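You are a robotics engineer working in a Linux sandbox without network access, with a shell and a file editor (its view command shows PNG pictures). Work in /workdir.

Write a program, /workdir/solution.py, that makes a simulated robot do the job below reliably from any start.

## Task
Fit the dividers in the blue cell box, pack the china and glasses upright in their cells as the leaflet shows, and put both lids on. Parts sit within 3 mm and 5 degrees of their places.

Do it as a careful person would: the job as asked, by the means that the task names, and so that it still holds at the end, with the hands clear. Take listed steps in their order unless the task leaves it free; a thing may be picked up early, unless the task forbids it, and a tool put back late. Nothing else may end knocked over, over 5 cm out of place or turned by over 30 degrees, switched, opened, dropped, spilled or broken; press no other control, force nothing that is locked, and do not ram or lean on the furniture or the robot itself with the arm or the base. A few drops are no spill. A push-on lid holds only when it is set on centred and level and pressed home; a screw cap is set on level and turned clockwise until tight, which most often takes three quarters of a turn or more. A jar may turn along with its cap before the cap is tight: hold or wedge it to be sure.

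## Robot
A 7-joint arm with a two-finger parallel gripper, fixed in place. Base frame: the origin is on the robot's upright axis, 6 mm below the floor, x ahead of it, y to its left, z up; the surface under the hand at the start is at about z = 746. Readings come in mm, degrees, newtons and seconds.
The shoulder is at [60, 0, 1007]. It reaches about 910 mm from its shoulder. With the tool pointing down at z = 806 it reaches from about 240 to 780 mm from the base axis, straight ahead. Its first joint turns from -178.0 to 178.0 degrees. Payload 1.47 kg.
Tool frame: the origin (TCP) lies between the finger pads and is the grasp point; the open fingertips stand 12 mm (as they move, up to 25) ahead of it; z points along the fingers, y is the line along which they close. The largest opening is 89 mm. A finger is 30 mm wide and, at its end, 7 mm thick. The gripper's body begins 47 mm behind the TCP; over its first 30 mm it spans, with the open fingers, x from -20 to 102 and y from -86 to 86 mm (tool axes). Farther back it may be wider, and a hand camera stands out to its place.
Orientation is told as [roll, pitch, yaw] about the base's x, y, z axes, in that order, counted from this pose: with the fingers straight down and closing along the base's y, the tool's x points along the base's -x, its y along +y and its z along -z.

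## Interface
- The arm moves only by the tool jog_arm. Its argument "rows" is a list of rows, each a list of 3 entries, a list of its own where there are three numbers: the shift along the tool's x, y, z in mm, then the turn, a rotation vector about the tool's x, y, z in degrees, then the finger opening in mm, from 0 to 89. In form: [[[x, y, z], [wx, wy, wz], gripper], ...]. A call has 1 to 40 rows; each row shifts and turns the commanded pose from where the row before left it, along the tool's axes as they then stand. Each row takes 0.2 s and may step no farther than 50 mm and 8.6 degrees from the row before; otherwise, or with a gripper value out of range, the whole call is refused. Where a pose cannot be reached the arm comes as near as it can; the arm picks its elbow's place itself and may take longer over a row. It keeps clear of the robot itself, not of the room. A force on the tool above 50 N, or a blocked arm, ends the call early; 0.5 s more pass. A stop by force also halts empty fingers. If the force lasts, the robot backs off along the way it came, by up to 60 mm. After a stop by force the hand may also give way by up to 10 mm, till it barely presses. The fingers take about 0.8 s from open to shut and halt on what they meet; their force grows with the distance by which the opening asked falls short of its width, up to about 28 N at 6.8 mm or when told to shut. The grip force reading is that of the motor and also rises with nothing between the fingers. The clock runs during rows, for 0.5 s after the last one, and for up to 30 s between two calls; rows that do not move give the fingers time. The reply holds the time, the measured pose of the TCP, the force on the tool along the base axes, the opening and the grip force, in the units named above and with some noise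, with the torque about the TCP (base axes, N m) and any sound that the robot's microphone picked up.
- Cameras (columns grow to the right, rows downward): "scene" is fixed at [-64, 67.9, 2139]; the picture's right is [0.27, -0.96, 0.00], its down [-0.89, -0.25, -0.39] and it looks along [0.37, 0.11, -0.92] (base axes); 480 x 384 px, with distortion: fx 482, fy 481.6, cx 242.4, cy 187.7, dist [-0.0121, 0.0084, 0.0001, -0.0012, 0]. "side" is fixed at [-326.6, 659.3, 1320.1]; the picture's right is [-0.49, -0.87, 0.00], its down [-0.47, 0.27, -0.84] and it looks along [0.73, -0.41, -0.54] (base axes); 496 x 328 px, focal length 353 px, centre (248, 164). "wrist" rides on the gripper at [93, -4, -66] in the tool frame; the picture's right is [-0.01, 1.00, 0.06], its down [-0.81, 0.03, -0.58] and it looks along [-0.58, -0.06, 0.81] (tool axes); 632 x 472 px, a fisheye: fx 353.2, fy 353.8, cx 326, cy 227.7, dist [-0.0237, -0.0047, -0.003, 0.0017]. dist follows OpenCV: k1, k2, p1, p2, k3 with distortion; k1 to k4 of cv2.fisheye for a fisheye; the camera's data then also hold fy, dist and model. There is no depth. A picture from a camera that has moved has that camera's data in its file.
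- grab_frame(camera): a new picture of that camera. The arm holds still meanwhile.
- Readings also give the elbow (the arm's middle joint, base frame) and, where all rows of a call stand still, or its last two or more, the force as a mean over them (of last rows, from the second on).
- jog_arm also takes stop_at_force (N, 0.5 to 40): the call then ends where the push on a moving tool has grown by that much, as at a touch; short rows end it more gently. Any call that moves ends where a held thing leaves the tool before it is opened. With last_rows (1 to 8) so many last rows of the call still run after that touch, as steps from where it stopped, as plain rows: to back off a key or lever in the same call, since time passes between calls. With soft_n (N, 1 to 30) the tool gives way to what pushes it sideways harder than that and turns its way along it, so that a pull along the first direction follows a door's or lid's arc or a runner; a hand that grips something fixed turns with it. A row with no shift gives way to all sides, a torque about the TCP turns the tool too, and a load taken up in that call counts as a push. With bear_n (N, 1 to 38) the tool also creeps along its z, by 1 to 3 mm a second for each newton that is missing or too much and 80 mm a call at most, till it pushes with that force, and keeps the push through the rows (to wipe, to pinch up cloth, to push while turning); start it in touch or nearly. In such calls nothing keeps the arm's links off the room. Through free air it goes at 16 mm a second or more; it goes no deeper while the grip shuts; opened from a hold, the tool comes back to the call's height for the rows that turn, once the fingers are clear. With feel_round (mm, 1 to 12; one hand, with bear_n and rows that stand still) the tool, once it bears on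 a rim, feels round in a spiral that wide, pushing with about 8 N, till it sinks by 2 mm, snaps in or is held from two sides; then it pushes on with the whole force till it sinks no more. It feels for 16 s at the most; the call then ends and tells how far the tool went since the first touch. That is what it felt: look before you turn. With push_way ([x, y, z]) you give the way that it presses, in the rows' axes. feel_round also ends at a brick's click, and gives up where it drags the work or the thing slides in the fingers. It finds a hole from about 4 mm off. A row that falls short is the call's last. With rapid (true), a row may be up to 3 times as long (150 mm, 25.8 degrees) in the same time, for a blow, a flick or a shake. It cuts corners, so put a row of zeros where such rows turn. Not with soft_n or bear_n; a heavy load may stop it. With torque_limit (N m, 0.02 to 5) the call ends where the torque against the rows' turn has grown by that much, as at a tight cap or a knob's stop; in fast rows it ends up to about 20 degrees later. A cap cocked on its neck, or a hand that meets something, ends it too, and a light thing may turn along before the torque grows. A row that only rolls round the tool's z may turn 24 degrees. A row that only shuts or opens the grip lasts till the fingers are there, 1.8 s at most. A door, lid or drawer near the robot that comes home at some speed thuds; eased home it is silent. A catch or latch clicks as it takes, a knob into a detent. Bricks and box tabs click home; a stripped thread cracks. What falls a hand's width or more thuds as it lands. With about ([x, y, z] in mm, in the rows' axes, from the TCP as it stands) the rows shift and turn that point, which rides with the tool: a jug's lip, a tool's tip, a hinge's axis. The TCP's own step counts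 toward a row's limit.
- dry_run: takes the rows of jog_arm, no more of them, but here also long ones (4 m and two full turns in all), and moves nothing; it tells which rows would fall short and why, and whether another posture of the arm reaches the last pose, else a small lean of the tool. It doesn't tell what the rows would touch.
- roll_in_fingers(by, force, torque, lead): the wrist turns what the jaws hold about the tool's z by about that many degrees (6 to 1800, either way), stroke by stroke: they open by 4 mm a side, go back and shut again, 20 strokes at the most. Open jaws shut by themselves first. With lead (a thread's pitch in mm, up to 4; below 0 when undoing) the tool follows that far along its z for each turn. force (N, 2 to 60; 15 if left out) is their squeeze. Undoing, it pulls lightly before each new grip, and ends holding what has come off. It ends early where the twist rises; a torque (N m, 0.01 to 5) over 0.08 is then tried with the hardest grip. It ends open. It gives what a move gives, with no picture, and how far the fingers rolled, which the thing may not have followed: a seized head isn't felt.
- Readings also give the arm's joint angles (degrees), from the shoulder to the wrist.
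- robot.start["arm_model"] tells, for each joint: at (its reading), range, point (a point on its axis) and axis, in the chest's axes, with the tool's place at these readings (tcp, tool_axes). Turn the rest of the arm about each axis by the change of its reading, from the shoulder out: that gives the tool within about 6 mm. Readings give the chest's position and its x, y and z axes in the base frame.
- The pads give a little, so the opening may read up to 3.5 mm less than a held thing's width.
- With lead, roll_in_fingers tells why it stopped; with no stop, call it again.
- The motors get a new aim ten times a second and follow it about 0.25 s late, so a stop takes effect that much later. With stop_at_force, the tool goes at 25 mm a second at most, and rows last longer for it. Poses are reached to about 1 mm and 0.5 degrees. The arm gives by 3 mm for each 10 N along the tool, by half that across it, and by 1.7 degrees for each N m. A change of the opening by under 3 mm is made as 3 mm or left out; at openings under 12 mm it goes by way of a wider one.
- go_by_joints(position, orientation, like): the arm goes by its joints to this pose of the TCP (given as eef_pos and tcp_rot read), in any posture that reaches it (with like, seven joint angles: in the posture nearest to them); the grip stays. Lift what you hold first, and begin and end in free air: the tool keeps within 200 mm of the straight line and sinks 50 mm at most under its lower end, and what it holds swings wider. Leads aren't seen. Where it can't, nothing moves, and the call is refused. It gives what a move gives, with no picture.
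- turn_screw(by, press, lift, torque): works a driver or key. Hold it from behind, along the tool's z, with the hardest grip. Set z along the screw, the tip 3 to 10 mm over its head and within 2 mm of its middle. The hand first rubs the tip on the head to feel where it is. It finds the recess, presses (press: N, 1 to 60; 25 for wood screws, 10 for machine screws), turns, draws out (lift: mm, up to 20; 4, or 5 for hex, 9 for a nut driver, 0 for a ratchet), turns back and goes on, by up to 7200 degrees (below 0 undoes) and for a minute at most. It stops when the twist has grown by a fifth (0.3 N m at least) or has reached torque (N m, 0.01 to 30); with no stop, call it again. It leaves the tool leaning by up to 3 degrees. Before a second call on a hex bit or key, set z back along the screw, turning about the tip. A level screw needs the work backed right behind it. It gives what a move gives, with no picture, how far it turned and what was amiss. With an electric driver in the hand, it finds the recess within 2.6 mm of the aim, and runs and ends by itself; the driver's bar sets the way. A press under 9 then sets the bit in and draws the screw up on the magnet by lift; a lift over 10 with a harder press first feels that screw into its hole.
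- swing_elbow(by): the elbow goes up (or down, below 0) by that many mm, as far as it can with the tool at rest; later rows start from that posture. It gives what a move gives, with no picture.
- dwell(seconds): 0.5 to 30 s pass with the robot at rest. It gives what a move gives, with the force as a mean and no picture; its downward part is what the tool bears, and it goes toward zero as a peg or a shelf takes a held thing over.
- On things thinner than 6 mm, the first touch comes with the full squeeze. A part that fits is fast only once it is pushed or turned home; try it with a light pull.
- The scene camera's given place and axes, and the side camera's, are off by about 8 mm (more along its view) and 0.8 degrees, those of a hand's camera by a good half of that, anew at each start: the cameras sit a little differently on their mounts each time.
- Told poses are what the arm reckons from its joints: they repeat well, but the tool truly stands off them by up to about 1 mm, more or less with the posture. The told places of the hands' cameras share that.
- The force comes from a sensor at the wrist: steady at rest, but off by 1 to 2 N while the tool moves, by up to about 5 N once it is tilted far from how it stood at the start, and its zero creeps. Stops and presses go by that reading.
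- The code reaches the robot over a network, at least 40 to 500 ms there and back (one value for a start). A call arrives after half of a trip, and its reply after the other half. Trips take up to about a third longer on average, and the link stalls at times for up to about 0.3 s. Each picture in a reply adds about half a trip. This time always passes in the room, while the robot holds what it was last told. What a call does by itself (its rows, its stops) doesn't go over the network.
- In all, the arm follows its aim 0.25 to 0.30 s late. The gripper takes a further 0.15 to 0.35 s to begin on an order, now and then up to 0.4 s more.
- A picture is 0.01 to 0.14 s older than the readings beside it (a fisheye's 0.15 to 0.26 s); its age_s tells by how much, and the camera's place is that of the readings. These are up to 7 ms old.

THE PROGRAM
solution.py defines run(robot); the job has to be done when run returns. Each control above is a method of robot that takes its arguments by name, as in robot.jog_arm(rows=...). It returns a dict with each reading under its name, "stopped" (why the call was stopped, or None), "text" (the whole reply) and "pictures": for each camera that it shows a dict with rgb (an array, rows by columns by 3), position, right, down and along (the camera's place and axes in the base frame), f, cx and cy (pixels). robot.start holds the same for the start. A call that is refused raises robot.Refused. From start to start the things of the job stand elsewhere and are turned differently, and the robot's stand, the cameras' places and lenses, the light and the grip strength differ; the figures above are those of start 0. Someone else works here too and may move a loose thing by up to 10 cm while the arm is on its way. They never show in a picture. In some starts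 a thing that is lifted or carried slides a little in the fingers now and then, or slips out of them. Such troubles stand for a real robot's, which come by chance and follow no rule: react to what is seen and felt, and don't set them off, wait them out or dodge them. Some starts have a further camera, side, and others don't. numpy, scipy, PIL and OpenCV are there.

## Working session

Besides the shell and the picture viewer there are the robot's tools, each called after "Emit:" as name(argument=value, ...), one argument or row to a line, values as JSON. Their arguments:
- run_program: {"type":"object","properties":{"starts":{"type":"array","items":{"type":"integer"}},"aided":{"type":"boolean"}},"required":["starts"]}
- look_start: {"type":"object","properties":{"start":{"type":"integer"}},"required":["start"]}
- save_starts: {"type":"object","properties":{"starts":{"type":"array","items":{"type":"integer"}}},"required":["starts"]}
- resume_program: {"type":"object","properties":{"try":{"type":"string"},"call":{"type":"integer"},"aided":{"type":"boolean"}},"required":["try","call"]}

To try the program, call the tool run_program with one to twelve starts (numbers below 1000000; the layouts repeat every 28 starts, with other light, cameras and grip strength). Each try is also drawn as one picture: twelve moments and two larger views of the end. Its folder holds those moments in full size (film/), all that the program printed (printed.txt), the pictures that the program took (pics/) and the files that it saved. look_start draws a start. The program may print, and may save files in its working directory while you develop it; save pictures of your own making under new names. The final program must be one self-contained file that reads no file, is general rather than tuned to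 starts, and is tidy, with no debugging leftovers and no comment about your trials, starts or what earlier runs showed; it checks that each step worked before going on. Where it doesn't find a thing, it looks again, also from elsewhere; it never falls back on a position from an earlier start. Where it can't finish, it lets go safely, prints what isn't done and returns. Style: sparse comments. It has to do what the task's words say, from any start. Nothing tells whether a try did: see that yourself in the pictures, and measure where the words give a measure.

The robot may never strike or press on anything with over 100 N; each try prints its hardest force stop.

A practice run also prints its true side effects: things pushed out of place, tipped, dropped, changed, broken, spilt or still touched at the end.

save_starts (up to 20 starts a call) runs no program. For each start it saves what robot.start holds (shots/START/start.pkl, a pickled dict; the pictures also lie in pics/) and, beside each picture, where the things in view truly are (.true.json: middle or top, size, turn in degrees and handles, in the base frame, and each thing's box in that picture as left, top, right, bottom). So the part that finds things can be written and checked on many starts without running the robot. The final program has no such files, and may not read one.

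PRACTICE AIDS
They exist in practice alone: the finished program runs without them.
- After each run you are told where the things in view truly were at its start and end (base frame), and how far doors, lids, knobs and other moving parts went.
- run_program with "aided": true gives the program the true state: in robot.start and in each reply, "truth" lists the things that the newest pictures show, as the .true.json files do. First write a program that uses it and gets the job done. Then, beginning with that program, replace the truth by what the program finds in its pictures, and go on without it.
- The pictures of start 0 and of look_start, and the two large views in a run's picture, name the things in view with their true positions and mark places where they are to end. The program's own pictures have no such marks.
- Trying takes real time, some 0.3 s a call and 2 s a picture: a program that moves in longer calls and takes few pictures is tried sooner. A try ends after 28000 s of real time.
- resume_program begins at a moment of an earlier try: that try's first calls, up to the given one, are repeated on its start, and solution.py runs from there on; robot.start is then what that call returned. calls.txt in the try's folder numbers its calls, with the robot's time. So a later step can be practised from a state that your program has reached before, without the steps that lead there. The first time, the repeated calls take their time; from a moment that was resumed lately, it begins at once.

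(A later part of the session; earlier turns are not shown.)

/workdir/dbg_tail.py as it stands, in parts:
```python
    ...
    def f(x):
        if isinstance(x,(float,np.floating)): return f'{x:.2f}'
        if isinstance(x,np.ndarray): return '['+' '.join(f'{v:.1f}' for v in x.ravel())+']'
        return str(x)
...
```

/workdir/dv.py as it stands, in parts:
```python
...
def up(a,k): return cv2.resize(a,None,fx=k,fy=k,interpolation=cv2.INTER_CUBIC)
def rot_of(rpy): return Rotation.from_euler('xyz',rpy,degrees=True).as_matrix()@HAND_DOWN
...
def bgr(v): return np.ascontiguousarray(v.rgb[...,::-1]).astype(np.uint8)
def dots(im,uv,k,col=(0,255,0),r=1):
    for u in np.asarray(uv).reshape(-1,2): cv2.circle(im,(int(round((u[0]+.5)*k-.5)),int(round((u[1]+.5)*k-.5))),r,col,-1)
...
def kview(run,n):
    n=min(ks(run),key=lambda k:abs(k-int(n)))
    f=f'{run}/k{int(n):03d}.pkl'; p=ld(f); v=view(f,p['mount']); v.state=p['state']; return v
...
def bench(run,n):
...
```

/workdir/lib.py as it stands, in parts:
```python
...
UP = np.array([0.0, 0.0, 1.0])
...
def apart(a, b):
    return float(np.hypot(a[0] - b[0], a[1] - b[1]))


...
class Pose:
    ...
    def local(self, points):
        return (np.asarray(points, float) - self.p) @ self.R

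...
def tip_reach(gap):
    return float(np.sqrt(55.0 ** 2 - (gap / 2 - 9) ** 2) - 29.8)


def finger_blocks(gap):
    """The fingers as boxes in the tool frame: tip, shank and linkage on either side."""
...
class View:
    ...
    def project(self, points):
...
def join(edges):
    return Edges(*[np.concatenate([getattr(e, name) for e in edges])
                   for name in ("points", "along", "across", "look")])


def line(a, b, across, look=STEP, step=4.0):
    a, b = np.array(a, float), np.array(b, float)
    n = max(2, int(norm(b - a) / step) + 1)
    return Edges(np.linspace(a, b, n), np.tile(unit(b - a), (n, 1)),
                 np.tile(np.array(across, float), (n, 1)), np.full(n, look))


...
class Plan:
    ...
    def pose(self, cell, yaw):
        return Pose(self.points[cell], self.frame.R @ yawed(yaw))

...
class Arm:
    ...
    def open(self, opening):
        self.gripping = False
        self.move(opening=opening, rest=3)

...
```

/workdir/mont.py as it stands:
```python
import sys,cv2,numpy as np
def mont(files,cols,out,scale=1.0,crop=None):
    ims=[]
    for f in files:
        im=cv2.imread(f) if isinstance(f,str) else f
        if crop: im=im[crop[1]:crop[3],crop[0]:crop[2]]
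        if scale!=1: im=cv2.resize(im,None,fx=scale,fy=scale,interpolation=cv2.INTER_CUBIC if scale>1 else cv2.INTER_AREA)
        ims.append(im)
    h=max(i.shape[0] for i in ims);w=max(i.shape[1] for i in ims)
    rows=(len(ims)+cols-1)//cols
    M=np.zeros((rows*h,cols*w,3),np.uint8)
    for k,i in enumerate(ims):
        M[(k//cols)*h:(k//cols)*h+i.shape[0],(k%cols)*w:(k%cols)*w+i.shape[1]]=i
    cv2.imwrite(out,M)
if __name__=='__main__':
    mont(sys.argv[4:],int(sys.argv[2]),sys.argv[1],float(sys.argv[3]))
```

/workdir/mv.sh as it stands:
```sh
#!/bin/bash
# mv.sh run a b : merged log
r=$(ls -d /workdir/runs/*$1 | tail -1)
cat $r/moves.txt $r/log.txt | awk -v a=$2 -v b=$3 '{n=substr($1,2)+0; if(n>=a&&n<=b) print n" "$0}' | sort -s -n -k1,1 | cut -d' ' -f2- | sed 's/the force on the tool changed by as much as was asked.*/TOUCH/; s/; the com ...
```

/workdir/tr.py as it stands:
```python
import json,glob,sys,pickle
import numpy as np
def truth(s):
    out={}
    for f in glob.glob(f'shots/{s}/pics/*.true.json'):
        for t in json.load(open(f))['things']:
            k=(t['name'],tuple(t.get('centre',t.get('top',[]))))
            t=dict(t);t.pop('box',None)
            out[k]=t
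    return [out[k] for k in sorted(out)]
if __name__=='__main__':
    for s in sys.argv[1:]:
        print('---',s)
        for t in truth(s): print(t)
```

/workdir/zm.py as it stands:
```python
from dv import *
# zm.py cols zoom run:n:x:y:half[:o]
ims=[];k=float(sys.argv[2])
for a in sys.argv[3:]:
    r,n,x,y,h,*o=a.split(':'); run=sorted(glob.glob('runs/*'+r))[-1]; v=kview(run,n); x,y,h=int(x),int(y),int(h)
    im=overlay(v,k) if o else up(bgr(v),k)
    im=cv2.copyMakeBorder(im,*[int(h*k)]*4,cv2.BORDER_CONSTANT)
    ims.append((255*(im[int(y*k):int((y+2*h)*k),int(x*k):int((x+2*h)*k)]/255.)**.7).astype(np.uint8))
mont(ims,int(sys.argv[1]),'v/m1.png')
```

View /workdir/v/m1.png

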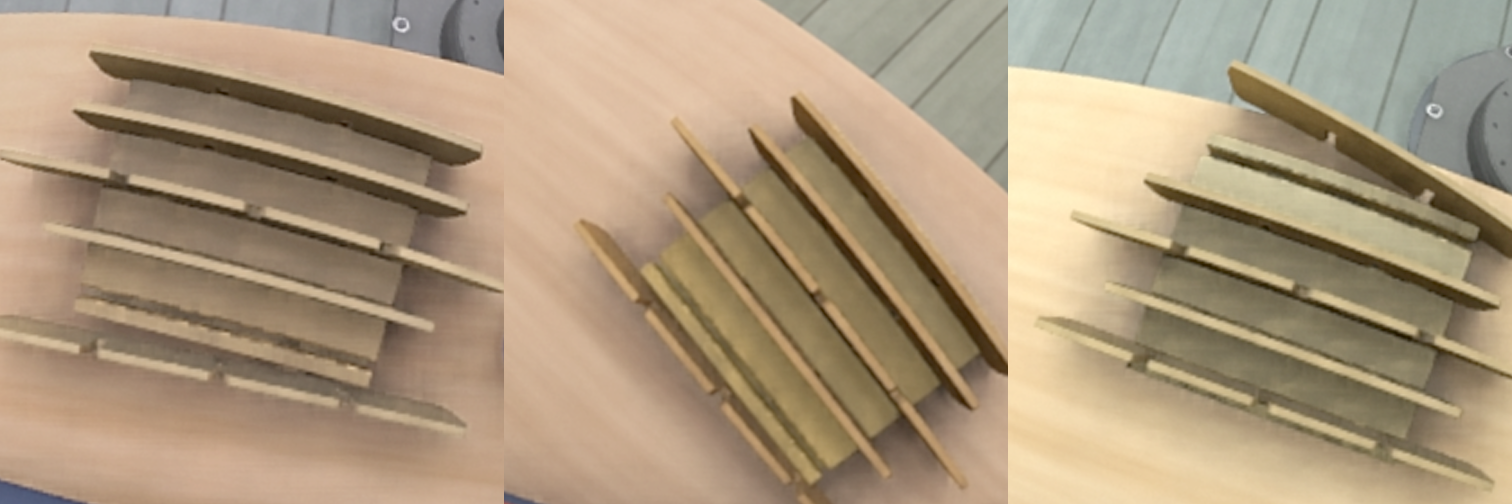

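Emit:
run_program(
  starts=[36,40,37,44,45,46,47,48],
)

```text
start 36: the program ran to its end; ended at 311 s after 181 calls; force stops 0; side effects: none; picture: runs/017_start36/film.png
truly, at the start (base frame, mm): long divider middle [708.0, 122.0, 775.0], turned 147.0 degrees; long divider middle [681.0, 80.0, 775.0], turned 147.0 degrees; short divider middle [694.0, 101.0, 775.0], turned 147.0 degrees; short divider middle [667.0, 59.0, 775.0], turned 147.0 degrees; short divider middle [654.0, 39.0, 775.0], turned 147.0 degrees; cordial glass middle [466.0, 216.0, 785.0], turned 136.0 degrees; cordial glass middle [165.0, 400.0, 785.0], turned 44.0 degrees; cordial glass middle [294.0, 416.0, 785.0], turned 44.0 degrees; cordial glass middle [202.0, 453.0, 785.0], turned 64.0 degrees; egg cup middle [294.0, 588.0, 779.0], turned 107.0 degrees; egg cup middle [523.0, 521.0, 779.0], turned 115.0 degrees; egg cup middle [342.0, 515.0, 779.0], turned -138.0 degrees; egg cup middle [152.0, 488.0, 779.0], turned -60.0 degrees; salt shaker middle [253.0, 314.0, 783.0], turned 105.0 degrees; pepper shaker middle [330.0, 643.0, 783.0], turned -105.0 degrees; posy vase middle [41.0, 535.0, 786.0], turned -91.0 degrees
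truly, at the end (base frame, mm): long divider middle [522.0, 408.0, 774.0], turned 177.0 degrees; long divider middle [677.0, 83.0, 775.0], turned 147.0 degrees; short divider middle [695.0, 101.0, 775.0], turned 147.0 degrees; short divider middle [668.0, 60.0, 775.0], turned 147.0 degrees; short divider middle [654.0, 39.0, 775.0], turned 147.0 degrees; cordial glass middle [466.0, 216.0, 785.0], turned 136.0 degrees; cordial glass middle [165.0, 400.0, 785.0], turned 44.0 degrees; cordial glass middle [294.0, 416.0, 785.0], turned 44.0 degrees; cordial glass middle [202.0, 453.0, 785.0], turned 64.0 degrees; egg cup middle [294.0, 588.0, 779.0], turned 107.0 degrees; egg cup middle [523.0, 521.0, 779.0], turned 115.0 degrees; egg cup middle [342.0, 515.0, 779.0], turned -138.0 degrees; egg cup middle [152.0, 488.0, 779.0], turned -60.0 degrees; salt shaker middle [253.0, 314.0, 783.0], turned 105.0 degrees; pepper shaker middle [330.0, 643.0, 783.0], turned -105.0 degrees; posy vase middle [41.0, 535.0, 786.0], turned -91.0 degrees
Stopped: the long divider does not go into its place
Not packed: long divider, short divider, short divider, short divider, glass, glass, glass, glass, egg cup, egg cup, egg cup, egg cup, salt shaker, pepper shaker, vase, pot, pot lid, box lid
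#107 WARN high long divider 36.18
#114 WARN high long divider 36.19
#121 WARN high long divider 36.23
#127 WARN high long divider 36.61
#132 WARN high long divider 36.11
#139 WARN high long divider 35.93
#146 WARN high long divider 36.17
#152 WARN high long divider 19.45
#157 WARN high long divider 20.63
#162 WARN high long divider 20.51
#167 WARN high long divider 20.85

start 40: the program ran to its end; ended at 1348 s after 821 calls; force stops 0; side effects: none; picture: runs/017_start40/film.png
truly, at the start (base frame, mm): long divider middle [670.0, 212.0, 763.0], turned 144.0 degrees; long divider middle [637.0, 167.0, 763.0], turned 144.0 degrees; short divider middle [654.0, 190.0, 763.0], turned 144.0 degrees; short divider middle [621.0, 145.0, 763.0], turned 144.0 degrees; short divider middle [604.0, 123.0, 763.0], turned 144.0 degrees; cordial glass middle [61.0, 729.0, 774.0], turned 176.0 degrees; cordial glass middle [178.0, 573.0, 774.0], turned 143.0 degrees; cordial glass middle [157.0, 475.0, 774.0], turned 58.0 degrees; cordial glass middle [217.0, 657.0, 774.0], turned 119.0 degrees; egg cup middle [64.0, 626.0, 767.0], turned 37.0 degrees; egg cup middle [337.0, 656.0, 767.0], turned -163.0 degrees; egg cup middle [439.0, 662.0, 767.0], turned 103.0 degrees; egg cup middle [300.0, 547.0, 767.0], turned 153.0 degrees; salt shaker middle [224.0, 442.0, 772.0], turned 50.0 degrees; pepper shaker middle [91.0, 521.0, 772.0], turned 152.0 degrees; posy vase middle [364.0, 311.0, 775.0], turned 156.0 degrees
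truly, at the end (base frame, mm): long divider middle [483.0, 460.0, 762.0], turned 143.0 degrees; long divider middle [448.0, 412.0, 762.0], turned -37.0 degrees; short divider middle [465.0, 436.0, 762.0], turned -127.0 degrees; short divider middle [513.0, 401.0, 762.0], turned -127.0 degrees; short divider middle [417.0, 472.0, 762.0], turned -127.0 degrees; cordial glass middle [572.0, 430.0, 780.0], turned 89.0 degrees; cordial glass middle [526.0, 467.0, 780.0], turned 72.0 degrees; cordial glass middle [479.0, 502.0, 780.0], turned -14.0 degrees; cordial glass middle [430.0, 539.0, 780.0], turned 93.0 degrees; egg cup middle [441.0, 454.0, 772.0], turned 85.0 degrees; egg cup middle [490.0, 417.0, 772.0], turned 95.0 degrees; egg cup middle [538.0, 383.0, 772.0], turned 46.0 degrees; egg cup middle [393.0, 491.0, 772.0], turned 141.0 degrees; salt shaker middle [357.0, 442.0, 777.0], turned 38.0 degrees; pepper shaker middle [405.0, 406.0, 777.0], turned 108.0 degrees; posy vase middle [454.0, 371.0, 780.0], turned 159.0 degrees
#77 WARN high long divider 40.70
#149 WARN high short divider 40.06
#345 WARN correct glass [2.4 0.8 0.0]
#388 WARN correct egg cup [1.8 -0.0 0.0]
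#431 WARN correct egg cup [1.6 1.0 0.0]
#531 WARN correct salt shaker [2.0 1.8 0.0]
#574 WARN correct pepper shaker [4.3 -1.3 0.0]
#717 GONE box lid [822.0 322.6 888.3]
#733 GONE box lid [782.9 358.0 858.3]
#750 GONE box lid [784.3 357.9 858.6]
#773 REGRASP box lid

start 37: the program ran to its end; ended at 1243 s after 750 calls; force stops 0; side effects: none; picture: runs/017_start37/film.png
truly, at the start (base frame, mm): long divider middle [566.0, -313.0, 772.0], turned 80.0 degrees; long divider middle [513.0, -304.0, 772.0], turned 80.0 degrees; short divider middle [540.0, -308.0, 772.0], turned 80.0 degrees; short divider middle [487.0, -299.0, 772.0], turned 80.0 degrees; short divider middle [460.0, -295.0, 772.0], turned 80.0 degrees; cordial glass middle [426.0, -22.0, 783.0], turned 59.0 degrees; cordial glass middle [688.0, 419.0, 783.0], turned 25.0 degrees; cordial glass middle [610.0, 298.0, 783.0], turned 23.0 degrees; cordial glass middle [453.0, 363.0, 783.0], turned -138.0 degrees; egg cup middle [784.0, 470.0, 776.0], turned 46.0 degrees; egg cup middle [710.0, 267.0, 776.0], turned -110.0 degrees; egg cup middle [480.0, 180.0, 776.0], turned -39.0 degrees; egg cup middle [415.0, 494.0, 776.0], turned -23.0 degrees; salt shaker middle [584.0, 401.0, 781.0], turned -8.0 degrees; pepper shaker middle [507.0, 495.0, 781.0], turned -160.0 degrees; posy vase middle [397.0, 243.0, 784.0], turned -120.0 degrees
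truly, at the end (base frame, mm): long divider middle [617.0, 2.0, 771.0], turned -84.0 degrees; long divider middle [559.0, -4.0, 771.0], turned 96.0 degrees; short divider middle [588.0, -1.0, 771.0], turned -174.0 degrees; short divider middle [594.0, -59.0, 771.0], turned -174.0 degrees; short divider middle [582.0, 57.0, 771.0], turned 6.0 degrees; cordial glass middle [637.0, 92.0, 788.0], turned 78.0 degrees; cordial glass middle [656.0, -82.0, 788.0], turned -62.0 degrees; cordial glass middle [649.0, -24.0, 788.0], turned -50.0 degrees; cordial glass middle [643.0, 33.0, 788.0], turned 134.0 degrees; egg cup middle [599.0, -88.0, 781.0], turned 31.0 degrees; egg cup middle [591.0, -30.0, 781.0], turned -122.0 degrees; egg cup middle [579.0, 87.0, 781.0], turned -55.0 degrees; egg cup middle [586.0, 28.0, 781.0], turned -59.0 degrees; salt shaker middle [521.0, 79.0, 786.0], turned -36.0 degrees; pepper shaker middle [527.0, 22.0, 786.0], turned 157.0 degrees; posy vase middle [534.0, -37.0, 789.0], turned -163.0 degrees
#388 WARN correct egg cup [2.0 0.8 0.0]
#391 WARN correct failed
#395 WARN correct egg cup [2.0 0.7 0.0]
#437 WARN correct egg cup [1.9 0.7 0.0]
#440 WARN correct failed
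#444 WARN correct egg cup [1.9 0.7 0.0]
#469 REGRASP egg cup
#537 WARN correct salt shaker [1.8 2.3 0.0]
#577 WARN correct pepper shaker [0.7 2.4 0.0]

start 44: the program ran to its end; ended at 1170 s after 721 calls; force stops 0; side effects: none; picture: runs/017_start44/film.png
truly, at the start (base frame, mm): long divider middle [591.0, -342.0, 771.0], turned 89.0 degrees; long divider middle [540.0, -341.0, 771.0], turned 89.0 degrees; short divider middle [565.0, -342.0, 771.0], turned 89.0 degrees; short divider middle [514.0, -341.0, 771.0], turned 89.0 degrees; short divider middle [464.0, -330.0, 766.0], turned 86.0 degrees; cordial glass middle [683.0, 140.0, 782.0], turned 90.0 degrees; cordial glass middle [415.0, 149.0, 782.0], turned -173.0 degrees; cordial glass middle [692.0, 376.0, 782.0], turned -105.0 degrees; cordial glass middle [359.0, 400.0, 782.0], turned 0.0 degrees; egg cup middle [668.0, 214.0, 775.0], turned 66.0 degrees; egg cup middle [418.0, 67.0, 775.0], turned 114.0 degrees; egg cup middle [563.0, 243.0, 775.0], turned -23.0 degrees; egg cup middle [525.0, -164.0, 775.0], turned 63.0 degrees; salt shaker middle [393.0, 305.0, 780.0], turned 108.0 degrees; pepper shaker middle [499.0, 571.0, 780.0], turned 125.0 degrees; posy vase middle [375.0, 471.0, 782.0], turned -50.0 degrees
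truly, at the end (base frame, mm): long divider middle [598.0, 29.0, 770.0], turned 101.0 degrees; long divider middle [544.0, 19.0, 770.0], turned 101.0 degrees; short divider middle [560.0, 78.0, 770.0], turned -169.0 degrees; short divider middle [580.0, -30.0, 770.0], turned -169.0 degrees; short divider middle [570.0, 24.0, 770.0], turned -169.0 degrees; cordial glass middle [631.0, 8.0, 787.0], turned 33.0 degrees; cordial glass middle [609.0, 115.0, 787.0], turned 175.0 degrees; cordial glass middle [640.0, -47.0, 787.0], turned 169.0 degrees; cordial glass middle [620.0, 61.0, 787.0], turned -101.0 degrees; egg cup middle [557.0, 105.0, 780.0], turned 55.0 degrees; egg cup middle [576.0, -5.0, 780.0], turned 29.0 degrees; egg cup middle [565.0, 53.0, 780.0], turned 57.0 degrees; egg cup middle [586.0, -57.0, 780.0], turned 6.0 degrees; salt shaker middle [502.0, 95.0, 785.0], turned 82.0 degrees; pepper shaker middle [511.0, 41.0, 785.0], turned 99.0 degrees; posy vase middle [522.0, -13.0, 787.0], turned -107.0 degrees
#174 WARN high short divider 36.26
#211 WARN high short divider 36.66
#218 WARN high short divider 37.41
#223 WARN high short divider 37.02
#469 WARN correct egg cup [1.4 -1.2 0.0]
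#510 WARN correct salt shaker [1.6 2.2 0.0]
#551 WARN correct pepper shaker [1.1 2.0 0.0]

start 45: the program ran to its end; ended at 1177 s after 734 calls; force stops 0; side effects: none; picture: runs/017_start45/film.png
truly, at the start (base frame, mm): long divider middle [714.0, -167.0, 760.0], turned 136.0 degrees; long divider middle [678.0, -204.0, 760.0], turned 136.0 degrees; short divider middle [696.0, -186.0, 760.0], turned 136.0 degrees; short divider middle [660.0, -223.0, 760.0], turned 136.0 degrees; short divider middle [642.0, -241.0, 760.0], turned -44.0 degrees; cordial glass middle [554.0, 334.0, 771.0], turned -106.0 degrees; cordial glass middle [327.0, 570.0, 771.0], turned -141.0 degrees; cordial glass middle [744.0, 239.0, 771.0], turned 120.0 degrees; cordial glass middle [394.0, 442.0, 771.0], turned -54.0 degrees; egg cup middle [360.0, 304.0, 764.0], turned 4.0 degrees; egg cup middle [476.0, 383.0, 764.0], turned 17.0 degrees; egg cup middle [680.0, 285.0, 764.0], turned -24.0 degrees; egg cup middle [399.0, 170.0, 764.0], turned 115.0 degrees; salt shaker middle [241.0, 399.0, 769.0], turned 108.0 degrees; pepper shaker middle [277.0, 354.0, 769.0], turned -38.0 degrees; posy vase middle [248.0, 491.0, 771.0], turned 154.0 degrees
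truly, at the end (base frame, mm): long divider middle [609.0, 133.0, 759.0], turned -49.0 degrees; long divider middle [567.0, 97.0, 759.0], turned -49.0 degrees; short divider middle [588.0, 115.0, 759.0], turned -139.0 degrees; short divider middle [624.0, 73.0, 759.0], turned -139.0 degrees; short divider middle [551.0, 157.0, 760.0], turned 41.0 degrees; cordial glass middle [613.0, 172.0, 776.0], turned -167.0 degrees; cordial glass middle [650.0, 130.0, 776.0], turned 130.0 degrees; cordial glass middle [684.0, 88.0, 776.0], turned 76.0 degrees; cordial glass middle [577.0, 213.0, 776.0], turned -84.0 degrees; egg cup middle [607.0, 96.0, 769.0], turned 7.0 degrees; egg cup middle [533.0, 178.0, 769.0], turned 17.0 degrees; egg cup middle [569.0, 136.0, 769.0], turned -16.0 degrees; egg cup middle [644.0, 53.0, 769.0], turned 130.0 degrees; salt shaker middle [491.0, 141.0, 774.0], turned 63.0 degrees; pepper shaker middle [528.0, 99.0, 774.0], turned -54.0 degrees; posy vase middle [565.0, 57.0, 776.0], turned 93.0 degrees
#360 WARN correct egg cup [2.2 0.3 0.0]
#487 WARN correct salt shaker [1.1 2.1 0.0]
#532 WARN correct pepper shaker [1.9 1.8 0.0]
#545 WARN correct pepper shaker [-0.1 4.6 0.0]
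#630 WARN correct egg cup [-1.0 1.8 0.0]
#633 WARN correct failed
#637 WARN correct egg cup [-1.1 2.1 0.0]
#640 WARN correct failed

start 46: the program ran to its end; ended at 1120 s after 722 calls; force stops 0; side effects: none; picture: runs/017_start46/film.png
truly, at the start (base frame, mm): long divider middle [678.0, 99.0, 759.0], turned 144.0 degrees; long divider middle [647.0, 56.0, 759.0], turned 144.0 degrees; short divider middle [662.0, 78.0, 759.0], turned 144.0 degrees; short divider middle [632.0, 34.0, 759.0], turned 144.0 degrees; short divider middle [616.0, 13.0, 759.0], turned 144.0 degrees; cordial glass middle [636.0, 505.0, 770.0], turned 49.0 degrees; cordial glass middle [331.0, 767.0, 770.0], turned -177.0 degrees; cordial glass middle [292.0, 704.0, 770.0], turned -113.0 degrees; cordial glass middle [161.0, 551.0, 770.0], turned -170.0 degrees; egg cup middle [416.0, 677.0, 763.0], turned 151.0 degrees; egg cup middle [459.0, 192.0, 763.0], turned 113.0 degrees; egg cup middle [278.0, 455.0, 763.0], turned 11.0 degrees; egg cup middle [404.0, 512.0, 763.0], turned -165.0 degrees; salt shaker middle [372.0, 292.0, 768.0], turned -54.0 degrees; pepper shaker middle [364.0, 562.0, 768.0], turned 92.0 degrees; posy vase middle [481.0, 569.0, 771.0], turned -15.0 degrees
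truly, at the end (base frame, mm): long divider middle [537.0, 397.0, 758.0], turned -53.0 degrees; long divider middle [492.0, 363.0, 758.0], turned -53.0 degrees; short divider middle [515.0, 379.0, 758.0], turned -143.0 degrees; short divider middle [480.0, 425.0, 758.0], turned -143.0 degrees; short divider middle [549.0, 334.0, 758.0], turned -143.0 degrees; cordial glass middle [578.0, 392.0, 775.0], turned -14.0 degrees; cordial glass middle [612.0, 346.0, 775.0], turned 60.0 degrees; cordial glass middle [544.0, 438.0, 775.0], turned -86.0 degrees; cordial glass middle [509.0, 483.0, 775.0], turned 158.0 degrees; egg cup middle [568.0, 312.0, 768.0], turned 134.0 degrees; egg cup middle [464.0, 449.0, 768.0], turned 125.0 degrees; egg cup middle [497.0, 403.0, 768.0], turned 69.0 degrees; egg cup middle [531.0, 358.0, 768.0], turned -94.0 degrees; salt shaker middle [419.0, 415.0, 773.0], turned -57.0 degrees; pepper shaker middle [452.0, 368.0, 773.0], turned 74.0 degrees; posy vase middle [487.0, 323.0, 776.0], turned -32.0 degrees
#202 WARN high short divider 37.20
#317 REGRASP glass
#409 WARN correct egg cup [1.9 0.5 0.0]
#428 GONE egg cup [404.3 512.4 803.1]
#550 WARN correct pepper shaker [1.3 -2.2 0.0]

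start 47: the program ran to its end; ended at 1369 s after 756 calls; force stops 0; side effects: none; picture: runs/017_start47/film.png
truly, at the start (base frame, mm): long divider middle [736.0, -66.0, 771.0], turned 134.0 degrees; long divider middle [699.0, -102.0, 771.0], turned 134.0 degrees; short divider middle [718.0, -84.0, 771.0], turned 134.0 degrees; short divider middle [680.0, -120.0, 771.0], turned 134.0 degrees; short divider middle [661.0, -138.0, 771.0], turned 134.0 degrees; cordial glass middle [486.0, 80.0, 782.0], turned -124.0 degrees; cordial glass middle [279.0, 474.0, 782.0], turned 97.0 degrees; cordial glass middle [476.0, 360.0, 782.0], turned -140.0 degrees; cordial glass middle [162.0, 537.0, 782.0], turned 121.0 degrees; egg cup middle [479.0, 479.0, 775.0], turned 123.0 degrees; egg cup middle [427.0, 161.0, 775.0], turned 65.0 degrees; egg cup middle [358.0, 314.0, 775.0], turned 155.0 degrees; egg cup middle [289.0, 384.0, 775.0], turned -65.0 degrees; salt shaker middle [530.0, 416.0, 780.0], turned -167.0 degrees; pepper shaker middle [309.0, 284.0, 780.0], turned 5.0 degrees; posy vase middle [302.0, 633.0, 782.0], turned 30.0 degrees
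truly, at the end (base frame, mm): long divider middle [619.0, 239.0, 770.0], turned -54.0 degrees; long divider middle [574.0, 206.0, 770.0], turned 126.0 degrees; short divider middle [596.0, 222.0, 770.0], turned -144.0 degrees; short divider middle [563.0, 267.0, 770.0], turned 36.0 degrees; short divider middle [629.0, 177.0, 770.0], turned -144.0 degrees; cordial glass middle [625.0, 278.0, 787.0], turned -151.0 degrees; cordial glass middle [692.0, 187.0, 787.0], turned -1.0 degrees; cordial glass middle [658.0, 233.0, 787.0], turned 163.0 degrees; cordial glass middle [593.0, 323.0, 787.0], turned 78.0 degrees; egg cup middle [645.0, 156.0, 780.0], turned -159.0 degrees; egg cup middle [614.0, 201.0, 780.0], turned 83.0 degrees; egg cup middle [580.0, 246.0, 780.0], turned -121.0 degrees; egg cup middle [548.0, 291.0, 780.0], turned -92.0 degrees; salt shaker middle [503.0, 258.0, 784.0], turned -178.0 degrees; pepper shaker middle [537.0, 212.0, 784.0], turned -20.0 degrees; posy vase middle [568.0, 168.0, 787.0], turned -26.0 degrees
#351 GONE glass [278.8 473.5 824.6]
#558 WARN correct salt shaker [2.1 -0.2 0.0]

start 48: the program ran to its end; ended at 1217 s after 741 calls; force stops 0; side effects: none; picture: runs/017_start48/film.png
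truly, at the start (base frame, mm): long divider middle [715.0, 13.0, 765.0], turned 139.0 degrees; long divider middle [682.0, -25.0, 765.0], turned 139.0 degrees; short divider middle [698.0, -6.0, 765.0], turned 139.0 degrees; short divider middle [665.0, -44.0, 765.0], turned 139.0 degrees; short divider middle [649.0, -63.0, 765.0], turned 139.0 degrees; cordial glass middle [177.0, 502.0, 775.0], turned -130.0 degrees; cordial glass middle [361.0, 410.0, 775.0], turned -39.0 degrees; cordial glass middle [353.0, 348.0, 775.0], turned 74.0 degrees; cordial glass middle [528.0, 430.0, 775.0], turned 64.0 degrees; egg cup middle [348.0, 532.0, 769.0], turned -131.0 degrees; egg cup middle [354.0, 242.0, 769.0], turned 86.0 degrees; egg cup middle [277.0, 496.0, 769.0], turned -74.0 degrees; egg cup middle [436.0, 145.0, 769.0], turned -19.0 degrees; salt shaker middle [398.0, 462.0, 773.0], turned 148.0 degrees; pepper shaker middle [719.0, 331.0, 773.0], turned 142.0 degrees; posy vase middle [291.0, 361.0, 776.0], turned -133.0 degrees
truly, at the end (base frame, mm): long divider middle [576.0, 255.0, 764.0], turned 133.0 degrees; long divider middle [536.0, 218.0, 764.0], turned -47.0 degrees; short divider middle [556.0, 236.0, 764.0], turned -137.0 degrees; short divider middle [592.0, 197.0, 764.0], turned -137.0 degrees; short divider middle [519.0, 276.0, 764.0], turned -137.0 degrees; cordial glass middle [652.0, 214.0, 780.0], turned 116.0 degrees; cordial glass middle [579.0, 293.0, 780.0], turned -109.0 degrees; cordial glass middle [541.0, 334.0, 780.0], turned 64.0 degrees; cordial glass middle [615.0, 253.0, 780.0], turned -5.0 degrees; egg cup middle [537.0, 256.0, 773.0], turned 113.0 degrees; egg cup middle [576.0, 217.0, 773.0], turned 92.0 degrees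; egg cup middle [502.0, 297.0, 773.0], turned -97.0 degrees; egg cup middle [614.0, 178.0, 773.0], turned -7.0 degrees; salt shaker middle [463.0, 260.0, 778.0], turned 125.0 degrees; pepper shaker middle [500.0, 221.0, 778.0], turned 179.0 degrees; posy vase middle [535.0, 179.0, 781.0], turned -172.0 degrees
#137 WARN high short divider 37.20
#173 WARN high short divider 40.23
#339 WARN correct glass [1.5 1.8 0.0]
#409 WARN correct egg cup [2.0 0.6 0.0]
#453 WARN correct egg cup [2.2 0.4 0.0]
#456 WARN correct failed
#460 WARN correct egg cup [2.2 0.5 0.0]
#479 GONE egg cup [434.8 145.0 807.9]
#516 WARN correct egg cup [1.9 0.5 0.0]
#519 WARN correct failed
#523 WARN correct egg cup [2.0 0.5 0.0]
#526 WARN correct failed
```

```bash
cd /workdir && cat > st.py <<'E'
from dv import *
import re,collections
def vecs(l): return [np.array(x.split(),float) for x in re.findall(r'\[([-\d. ]+)\]',l)]
for run in sorted(glob.glob('runs/'+sys.argv[1]+'*')):
    D=collections.defaultdict(list); first=False
    for l in open(run+'/log.txt'):
        w=l.split()
        if w[1]=='grip': first=True
        if w[1]=='closed': c=vecs(l)[0]-vecs(l)[1]
        if w[1]=='placed' and first:
            first=False; D[w[2]+('l' if w[3]=='lid' else '')].append(np.r_[vecs(l)[1][:2],c[0]])
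    print(run[-2:],' | '.join(k[:2]+' '+' '.join('%.1f,%.1f(%.1f)'%tuple(x) for x in v) for k,v in D.items() if k not in('long','short','boxl','potl','glass')))
E
python3 st.py 017; f(){ ./mv.sh $1 $2 $3 170 | sed 's/q=.*\]//; s/ t=[0-9.]*//; s/gf=[0-9.]*//' | cut -c1-130; }; grep "found.*div" runs/017_start36/log.txt; f 017_start36 86 114
```

```text
36 
37 eg 0.9,-0.2(0.3) 1.9,1.0(-0.2) 1.8,-0.1(0.4) 1.6,0.7(-0.5) | sa 2.8,-0.9(0.2) | pe 2.1,-1.2(0.3) | va 0.4,0.6(-0.4) | po 0.4,-0.4(-0.8)
40 eg 1.8,0.5(0.5) 1.9,0.3(-0.1) 1.1,0.8(-0.5) 1.0,-0.5(0.2) | sa 2.5,-1.0(0.0) | pe 2.7,3.6(-0.2) | va 0.5,0.2(-0.6) | po 0.6,1.2(-0.2)
44 eg 1.7,-0.2(-1.0) 1.7,0.1(-0.3) 1.7,-0.1(-1.1) 1.8,0.5(-0.0) | sa 2.6,-0.9(0.4) | pe 3.1,-0.6(-0.6) | va 0.2,-0.0(1.3) | po 0.4,0.2(0.3)
45 eg 2.2,0.3(-0.4) 0.8,0.2(0.3) 1.4,-0.1(-0.0) 1.4,0.3(-0.2) | sa 2.3,-0.3(0.1) | pe 2.6,-0.5(-2.0) | va 0.6,0.7(-0.4) | po 0.3,0.2(-0.1)
46 eg 1.3,0.1(-0.2) 1.9,0.3(-0.2) 1.2,-0.2(0.1) 1.1,1.2(-0.4) | sa 1.5,0.4(-0.1) | pe 2.5,0.3(-0.7) | va 0.6,0.4(-0.5) | po 1.2,1.0(-0.7)
47 eg 1.2,-0.1(-0.6) 0.9,0.3(0.3) 1.5,-0.4(-0.6) 1.7,0.6(-0.3) | sa 2.0,0.6(-0.4) | pe 1.2,0.5(0.6) | va 0.3,-0.9(0.4) | po 0.2,0.0(0.4)
48 eg 1.4,0.7(-0.3) 2.0,0.3(-0.1) 2.2,-0.3(0.1) 1.9,0.6(0.2) | sa 1.6,-0.0(0.5) | pe 3.7,0.4(-0.2) | va -0.5,0.5(-0.1) | po 0.5,-0.4(-0.1)
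#55 found long divider [681.8 80.1 754.3] 147.00 0.00 0.81
#55 found long divider [708.9 121.7 754.2] 146.99 0.00 0.78
#55 found short divider [695.4 100.9 754.2] 146.99 0.00 0.75
#55 found short divider [654.5 38.5 754.2] 147.02 0.00 0.67
#55 found short divider [668.1 59.3 754.5] 147.00 0.00 0.66
#86 [537.3,399.7,974.5] [-0.2,0.3,84.5] F=[-0.4,0.3,-0.8] T=[-0.04,-0.05,0.0] gap=89.0    
#87 box [0.7 1.5 -0.0] 0.35 0.95 0.98
#87 placed long divider [0.4 -0.7 0.5] [0.4 0.7 -0.5] [0.0 0.1 -0.0] 0.81
#87 grip long divider 44.85 [626.9 7.3 802.7 319.7 0.0 0.0 -0.0]
#88 [681.9,80,877.9] [0.2,0.1,-33.0] F=[-0.4,0.2,-0.6] T=[-0.02,-0.07,0.01] gap=89.0    
#89 [682,80.2,878.2] [0.2,0.1,-33.1] F=[-0.4,0.2,-0.5] T=[-0.02,-0.05,0.01] gap=89.0    
#90 sight long divider [681.8 80.1 754.3] [0.0 0.1 -0.0] -0.02 0.92 0.90
#91 [681.7,80.7,879.1] [-0.3,-0.1,-33.0] F=[-0.2,0.2,-0.5] T=[-0.02,-0.05,0.01] gap=17.3    
#92 [681.6,79.9,801.7] [0.1,0.1,-33.0] F=[-0.5,0.3,-0.5] T=[-0.04,-0.07,0.01] gap=17.3    
#93 sight long divider [681.8 79.8 754.3] [0.0 -0.4 0.0] -0.01 0.74 0.49
#94 [681.6,80,802.0] [0.1,0,-33.0] F=[-0.4,0.3,-0.6] T=[-0.04,-0.05,0.01] gap=17.3    
#95 [681.6,80,802.0] [0.1,0,-33.0] F=[-0.5,0.3,-0.6] T=[-0.05,-0.08,0.01] gap=3.5    
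#96 closed 3.50 3.97 [-0.7 -0.1 47.7] [0.0 0.0 48.5] [-0.5 0.3 -0.6]
#97 [681.6,80.3,903.2] [0.1,0,-33.0] F=[-0.1,0.2,-0.9] T=[-0.02,-0.02,0.0] gap=3.5    
#98 hold long divider [-0.0 -0.1 -0.0] [-0.0 0.0 -0.2] 0.53 0.45 3.50
#99 [527.3,355.5,901.3] [0,0,177.4] F=[-0.4,0.1,-0.9] T=[-0.01,-0.05,0.01] gap=3.5    
#100 [527.4,355.3,901.2] [0,0,177.5] F=[-0.3,0.1,-0.8] T=[0,-0.05,0.01] gap=3.5    
#101 hold long divider [0.0 -0.3 0.0] [0.0 -0.0 0.5] 0.74 0.50 3.50
#101 box [0.1 -0.1 0.1] -0.04 0.94 0.67
#102 [527.3,354.4,902.1] [0,0,177.5] F=[-0.4,0.2,-1.0] T=[-0.02,-0.05,0.0] gap=3.5    
#103 [527.6,355,901.9] [0.5,-0.1,178.0] F=[-0.2,0.3,-0.6] T=[-0.04,-0.03,0.0] gap=3.5    
#104 [527,354.6,848.1] [0,-0.1,178.0] F=[-0.3,0.5,-0.8] T=[-0.07,-0.05,0.01] gap=3.5    
#105 hold long divider [0.0 -0.3 0.0] [-0.0 -0.0 0.1] 0.55 0.49 3.50
#105 box [-0.1 -0.0 0.2] 0.01 0.95 0.50
#106 [527,354.7,848.0] [0,-0.1,178.0] F=[-0.3,0.5,-0.7] T=[-0.06,-0.05,0.01] gap=3.5    
#107 [527.3,354.2,837.1] [0,-0.1,178.0] F=[-0.1,0.2,0.0] T=[-0.03,-0.02,-0.01] gap=3.8   row 9: TOUCH
#107 lowered 6 [0.4 -0.2 36.2] [-0.1 0.2 0.0] True
#107 WARN high long divider 36.18
#108 [527.1,354.4,848.2] [0,-0.1,178.0] F=[-0.2,0.4,-0.9] T=[-0.05,-0.03,0.0] gap=3.5    
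#109 [527.1,354.3,848.0] [0,-0.1,178.0] F=[-0.2,0.3,-0.9] T=[-0.03,-0.04,0.0] gap=3.5    
#110 hold long divider [0.0 0.0 0.0] [0.0 -0.0 0.1] 0.58 0.50 3.50
#110 box [-0.5 -0.1 -0.0] -0.00 0.95 0.51
#111 [525.9,354.5,847.9] [0.6,0.3,177.9] F=[-0.3,0.3,-0.6] T=[-0.04,-0.05,0.01] gap=3.5    
#112 [525.9,354.5,847.8] [0,-0.1,178.0] F=[-0.3,0.4,-0.7] T=[-0.05,-0.04,0.01] gap=3.5    
#113 [526,354.5,847.8] [0,-0.1,178.0] F=[-0.4,0.5,-0.6] T=[-0.07,-0.06,0.01] gap=3.5    
#114 [526.7,354.4,837.1] [0,-0.1,177.9] F=[0.2,0.3,0.1] T=[-0.01,-0.01,-0.02] gap=3.8   row 10: TOUCH
#114 lowered 6 [0.3 0.0 36.2] [0.2 0.3 0.1] True
#114 WARN high long divider 36.19
```

```bash
cd /workdir && f(){ ./mv.sh $1 $2 $3 170 | sed 's/q=.*\]//; s/ t=[0-9.]*//; s/gf=[0-9.]*//' | cut -c1-130; }; f 017_start48 508 527; f 017_start45 534 545
```

```text
#508 [611.9,177.4,861.6] [0.2,-0.3,-134.4] F=[0.1,-0.1,-0.6] T=[0.02,0,0.01] gap=40.0    
#509 [612,177,815.3] [0.2,-0.3,-133.9] F=[0,0,-0.5] T=[0,-0.01,0.01] gap=40.0    
#510 [612.5,177.3,813.4] [0.2,-0.3,-133.9] F=[-0.3,0.1,0.1] T=[0.01,-0.06,0.02] gap=40.0   row 6: TOUCH
#510 lowered 3 [0.5 0.5 0.2] [-0.3 0.1 0.1] True
#511 [612.5,177.3,813.3] [0.2,-0.3,-133.9] F=[0,0,-0.1] T=[-0.03,-0.02,0.02] gap=46.5    
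#512 [612.2,176.9,838.8] [0.2,-0.3,-133.9] F=[0,0,-0.3] T=[0.01,0,0.01] gap=46.5    
#513 [612.1,176.5,869.5] [0.2,-0.3,-133.9] F=[-0.4,0.1,-0.4] T=[0,-0.07,0.01] gap=46.5    
#514 [572.7,128,891.8] [0,20.2,-132.6] F=[-0.5,-0.2,-0.4] T=[0.03,-0.09,0.0] gap=88.8    
#515 [572.4,128.3,891.8] [-0.1,20.1,-132.1] F=[-0.3,-0.2,-0.2] T=[0.04,-0.06,0.01] gap=88.8    
#516 box [-0.2 0.2 -0.2] -0.11 0.91 0.77
#516 placed egg cup [0.6 1.9 -0.8] [1.9 0.6 0.8] [0.0 0.0 0.0] 0.99
#516 WARN correct egg cup [1.9 0.5 0.0]
#517 [613.8,178.4,869.6] [0.2,-0.4,-134.3] F=[-0.3,0,-0.2] T=[0,-0.06,0.01] gap=46.8    
#518 [613.6,178.2,869.4] [0.1,-0.3,-134.3] F=[-0.1,0.1,-0.3] T=[0,-0.03,0.01] gap=46.8    
#519 [613.7,177.2,819.7] [0.1,-0.3,-134.3] F=[-0.4,-0.4,0.6] T=[0.05,-0.03,0.02] gap=46.8   row 12: TOUCH
#519 WARN correct failed
#520 [612.6,177.4,869.6] [0.2,-0.3,-134.3] F=[-0.2,-0.1,-0.1] T=[0.02,-0.04,0.01] gap=46.8    
#521 [572.3,128.5,891.8] [0.1,20.3,-132.3] F=[-0.5,0.1,-0.2] T=[-0.01,-0.09,-0.01] gap=88.8    
#522 [572.7,128.7,892.2] [-0.4,20,-132.4] F=[-0.3,-0.2,-0.2] T=[0.02,-0.06,0.0] gap=88.8    
#523 box [0.5 -0.2 -0.0] -0.03 0.92 0.76
#523 placed egg cup [0.6 1.9 -0.8] [1.9 0.7 0.7] [0.0 0.0 0.0] 0.96
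#523 WARN correct egg cup [2.0 0.5 0.0]
#524 [613.9,177.1,869.2] [0.2,0,-134.2] F=[0,-0.2,-0.6] T=[0.04,-0.01,0.01] gap=46.5    
#525 [614,177,869.5] [0.2,0.1,-134.3] F=[-0.4,-0.2,-0.2] T=[0.04,-0.07,0.01] gap=46.5    
#526 [614,177.1,819.8] [-0.1,-0.6,-134.2] F=[-0.3,0,0.8] T=[0.03,-0.03,0.02] gap=46.5   row 12: TOUCH
#526 WARN correct failed
#527 [613,176.9,869.6] [0.1,-0.6,-134.3] F=[-0.6,0.1,-0.3] T=[-0.01,-0.11,0.02] gap=46.5    
#534 [530.6,102.6,866.7] [0.2,0,-136.3] F=[0.2,0.5,0.7] T=[-0.04,0.01,0.0] gap=37.6    
#535 [529.9,102.6,811.9] [-0.2,0.2,-136.3] F=[0.1,0.8,0.9] T=[-0.09,0.01,0.0] gap=37.6    
#536 [530.6,102.5,812.5] [0.2,-0.1,-136.3] F=[-0.1,0.6,0.7] T=[-0.05,-0.02,0.0] gap=37.6    
#537 [530.6,102.6,812.4] [0.2,-0.1,-136.3] F=[0.2,0.4,0.7] T=[-0.08,-0.02,0.0] gap=30.4    
#538 [528.8,100.6,815.3] [-0.2,0.2,-136.2] F=[0,0.5,0.1] T=[-0.06,-0.01,0.0] gap=30.4    
#539 [529.3,100.5,812.6] [-0.2,0.2,-136.2] F=[0.1,0.5,0.9] T=[-0.08,0.01,-0.01] gap=30.4   row 5: TOUCH
#539 lowered 3 [0.1 -0.2 -0.3] [0.1 0.5 0.9] True
#540 [529.2,100.5,812.6] [-0.2,0.2,-136.2] F=[0,0.8,0.6] T=[-0.06,-0.01,0.0] gap=37.3    
#541 [529.5,100.6,837.1] [-0.1,0.2,-136.2] F=[0.2,0.4,0.5] T=[-0.03,0.02,-0.01] gap=37.3    
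#542 [529.9,100.7,866.8] [-0.2,0.1,-136.3] F=[0.3,0.7,0.5] T=[-0.07,0.03,-0.01] gap=37.3    
#543 [484.9,59.3,894.1] [-0.1,19.7,-138.1] F=[0.1,0.5,0.5] T=[-0.04,0.04,-0.01] gap=88.7    
#544 [485,59,894.0] [-0.1,19.7,-138.1] F=[0.2,0.3,0.4] T=[-0.01,0.05,0.0] gap=88.7    
#545 box [0.2 -0.3 0.0] -0.04 0.91 0.59
#545 placed pepper shaker [-4.0 2.2 10.1] [2.4 -3.9 -10.1] [0.0 0.0 0.0] 0.95
#545 WARN correct pepper shaker [-0.1 4.6 0.0]
```

```bash
cd /workdir && cat > t38.py <<'E'
from dv import *
import re
for run,ns in (('runs/017_start37',(391,440)),('runs/017_start45',(633,640)),('runs/017_start48',(456,519,526)),('runs/015_start37',(421,))):
    mv={}
    for l in open(run+'/moves.txt'):
        a=re.findall(r'\[([-\d., ]+)\]',l); mv[int(l.split()[0][1:])]=Pose(np.array(eval(a[0])),rot_of(eval(a[1]))),float(l.split('gap=')[1].split()[0])
    for n in ns:
        H,gap=mv[n]; b=bench(run,n+3); tip=H.p[2]-tip_reach(gap)-b.level
        print(run,n,'s%.3f gap %.1f w %.1f'%(b.scale,gap,41*b.scale),'below egg rim %.1f glass rim %.1f'%(65.1*b.scale-tip,79.2*b.scale-tip),[(t.shape.name[0],H.local(t.pose(UP*60))[:2].round(1).tolist()) for t in b.things if isinstance(t.shape,Turned) and apart(t.pose.p,H.p)<70])
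E
python3 t38.py; python3 zm.py 2 3 017_start48:503:330:330:140 017_start48:503:330:330:140:o;  grep -n "sight egg" runs/017_start48/log.txt | tail -2
```

```text
runs/017_start37 391 s1.079 gap 49.5 w 44.2 below egg rim 8.0 glass rim 23.2 [('e', [4.2, -58.5]), ('g', [56.0, 6.2]), ('e', [-0.4, 0.7])]
runs/017_start37 440 s1.079 gap 49.9 w 44.2 below egg rim 7.2 glass rim 22.4 [('e', [-0.5, -0.4]), ('e', [0.8, -58.2]), ('g', [55.1, 3.4])]
runs/017_start45 633 s1.027 gap 47.5 w 42.1 below egg rim -6.7 glass rim 7.8 [('e', [-54.7, -2.7]), ('e', [0.7, -0.4]), ('e', [56.7, 5.3]), ('g', [7.2, -53.3]), ('v', [-2.9, 56.9])]
runs/017_start45 640 s1.027 gap 48.1 w 42.1 below egg rim -7.0 glass rim 7.4 [('e', [-56.2, -1.6]), ('e', [-0.8, 0.1]), ('e', [55.2, 5.7]), ('g', [5.3, -52.6]), ('v', [-4.1, 57.7])]
runs/017_start48 456 s1.007 gap 46.5 w 41.3 below egg rim 6.8 glass rim 21.0 [('e', [-0.2, -55.8]), ('e', [-0.1, -1.2]), ('g', [52.4, 2.5])]
runs/017_start48 519 s1.007 gap 46.8 w 41.3 below egg rim 7.0 glass rim 21.2 [('e', [1.5, -55.5]), ('g', [53.1, 1.3]), ('e', [0.5, -0.9])]
runs/017_start48 526 s1.007 gap 46.5 w 41.3 below egg rim 6.9 glass rim 21.1 [('e', [1.3, -55.2]), ('g', [52.9, 1.6]), ('e', [0.2, -0.7])]
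runs/015_start37 421 s1.077 gap 50.7 w 44.1 below egg rim 7.5 glass rim 22.7 [('e', [1.2, -58.9]), ('g', [55.2, 3.9])]
205:#492 sight egg cup [389.9 207.5 737.8] [-0.9 -0.5 -0.0] 0.00 0.84 1.00
206:#495 sight egg cup [388.6 207.5 737.9] [-1.2 -0.0 0.1] 0.00 0.85 0.99
```

```bash
cd /workdir && python3 - <<'E'
from dv import *
ims=[]
for run,n in (('runs/017_start36',93),('runs/017_start36',98),('runs/017_start48',495)):
    v=kview(run,n); k=2.5
    im=up((255*(bgr(v)/255.)**.5).astype(np.uint8),k)
    for lo,hi in finger_blocks(v.gap)[:4]:
        for y in (lo[1],hi[1]):
            dots(im,v.project(v.hand(line([15,y,lo[2]],[15,y,hi[2]],UP,step=2).points)),k,(0,255,0),1)
    ims.append(im[int(270*k):,int(30*k):int(630*k)])
mont(ims,1,'v/m1.png')
E
```

```text
(no output)
```

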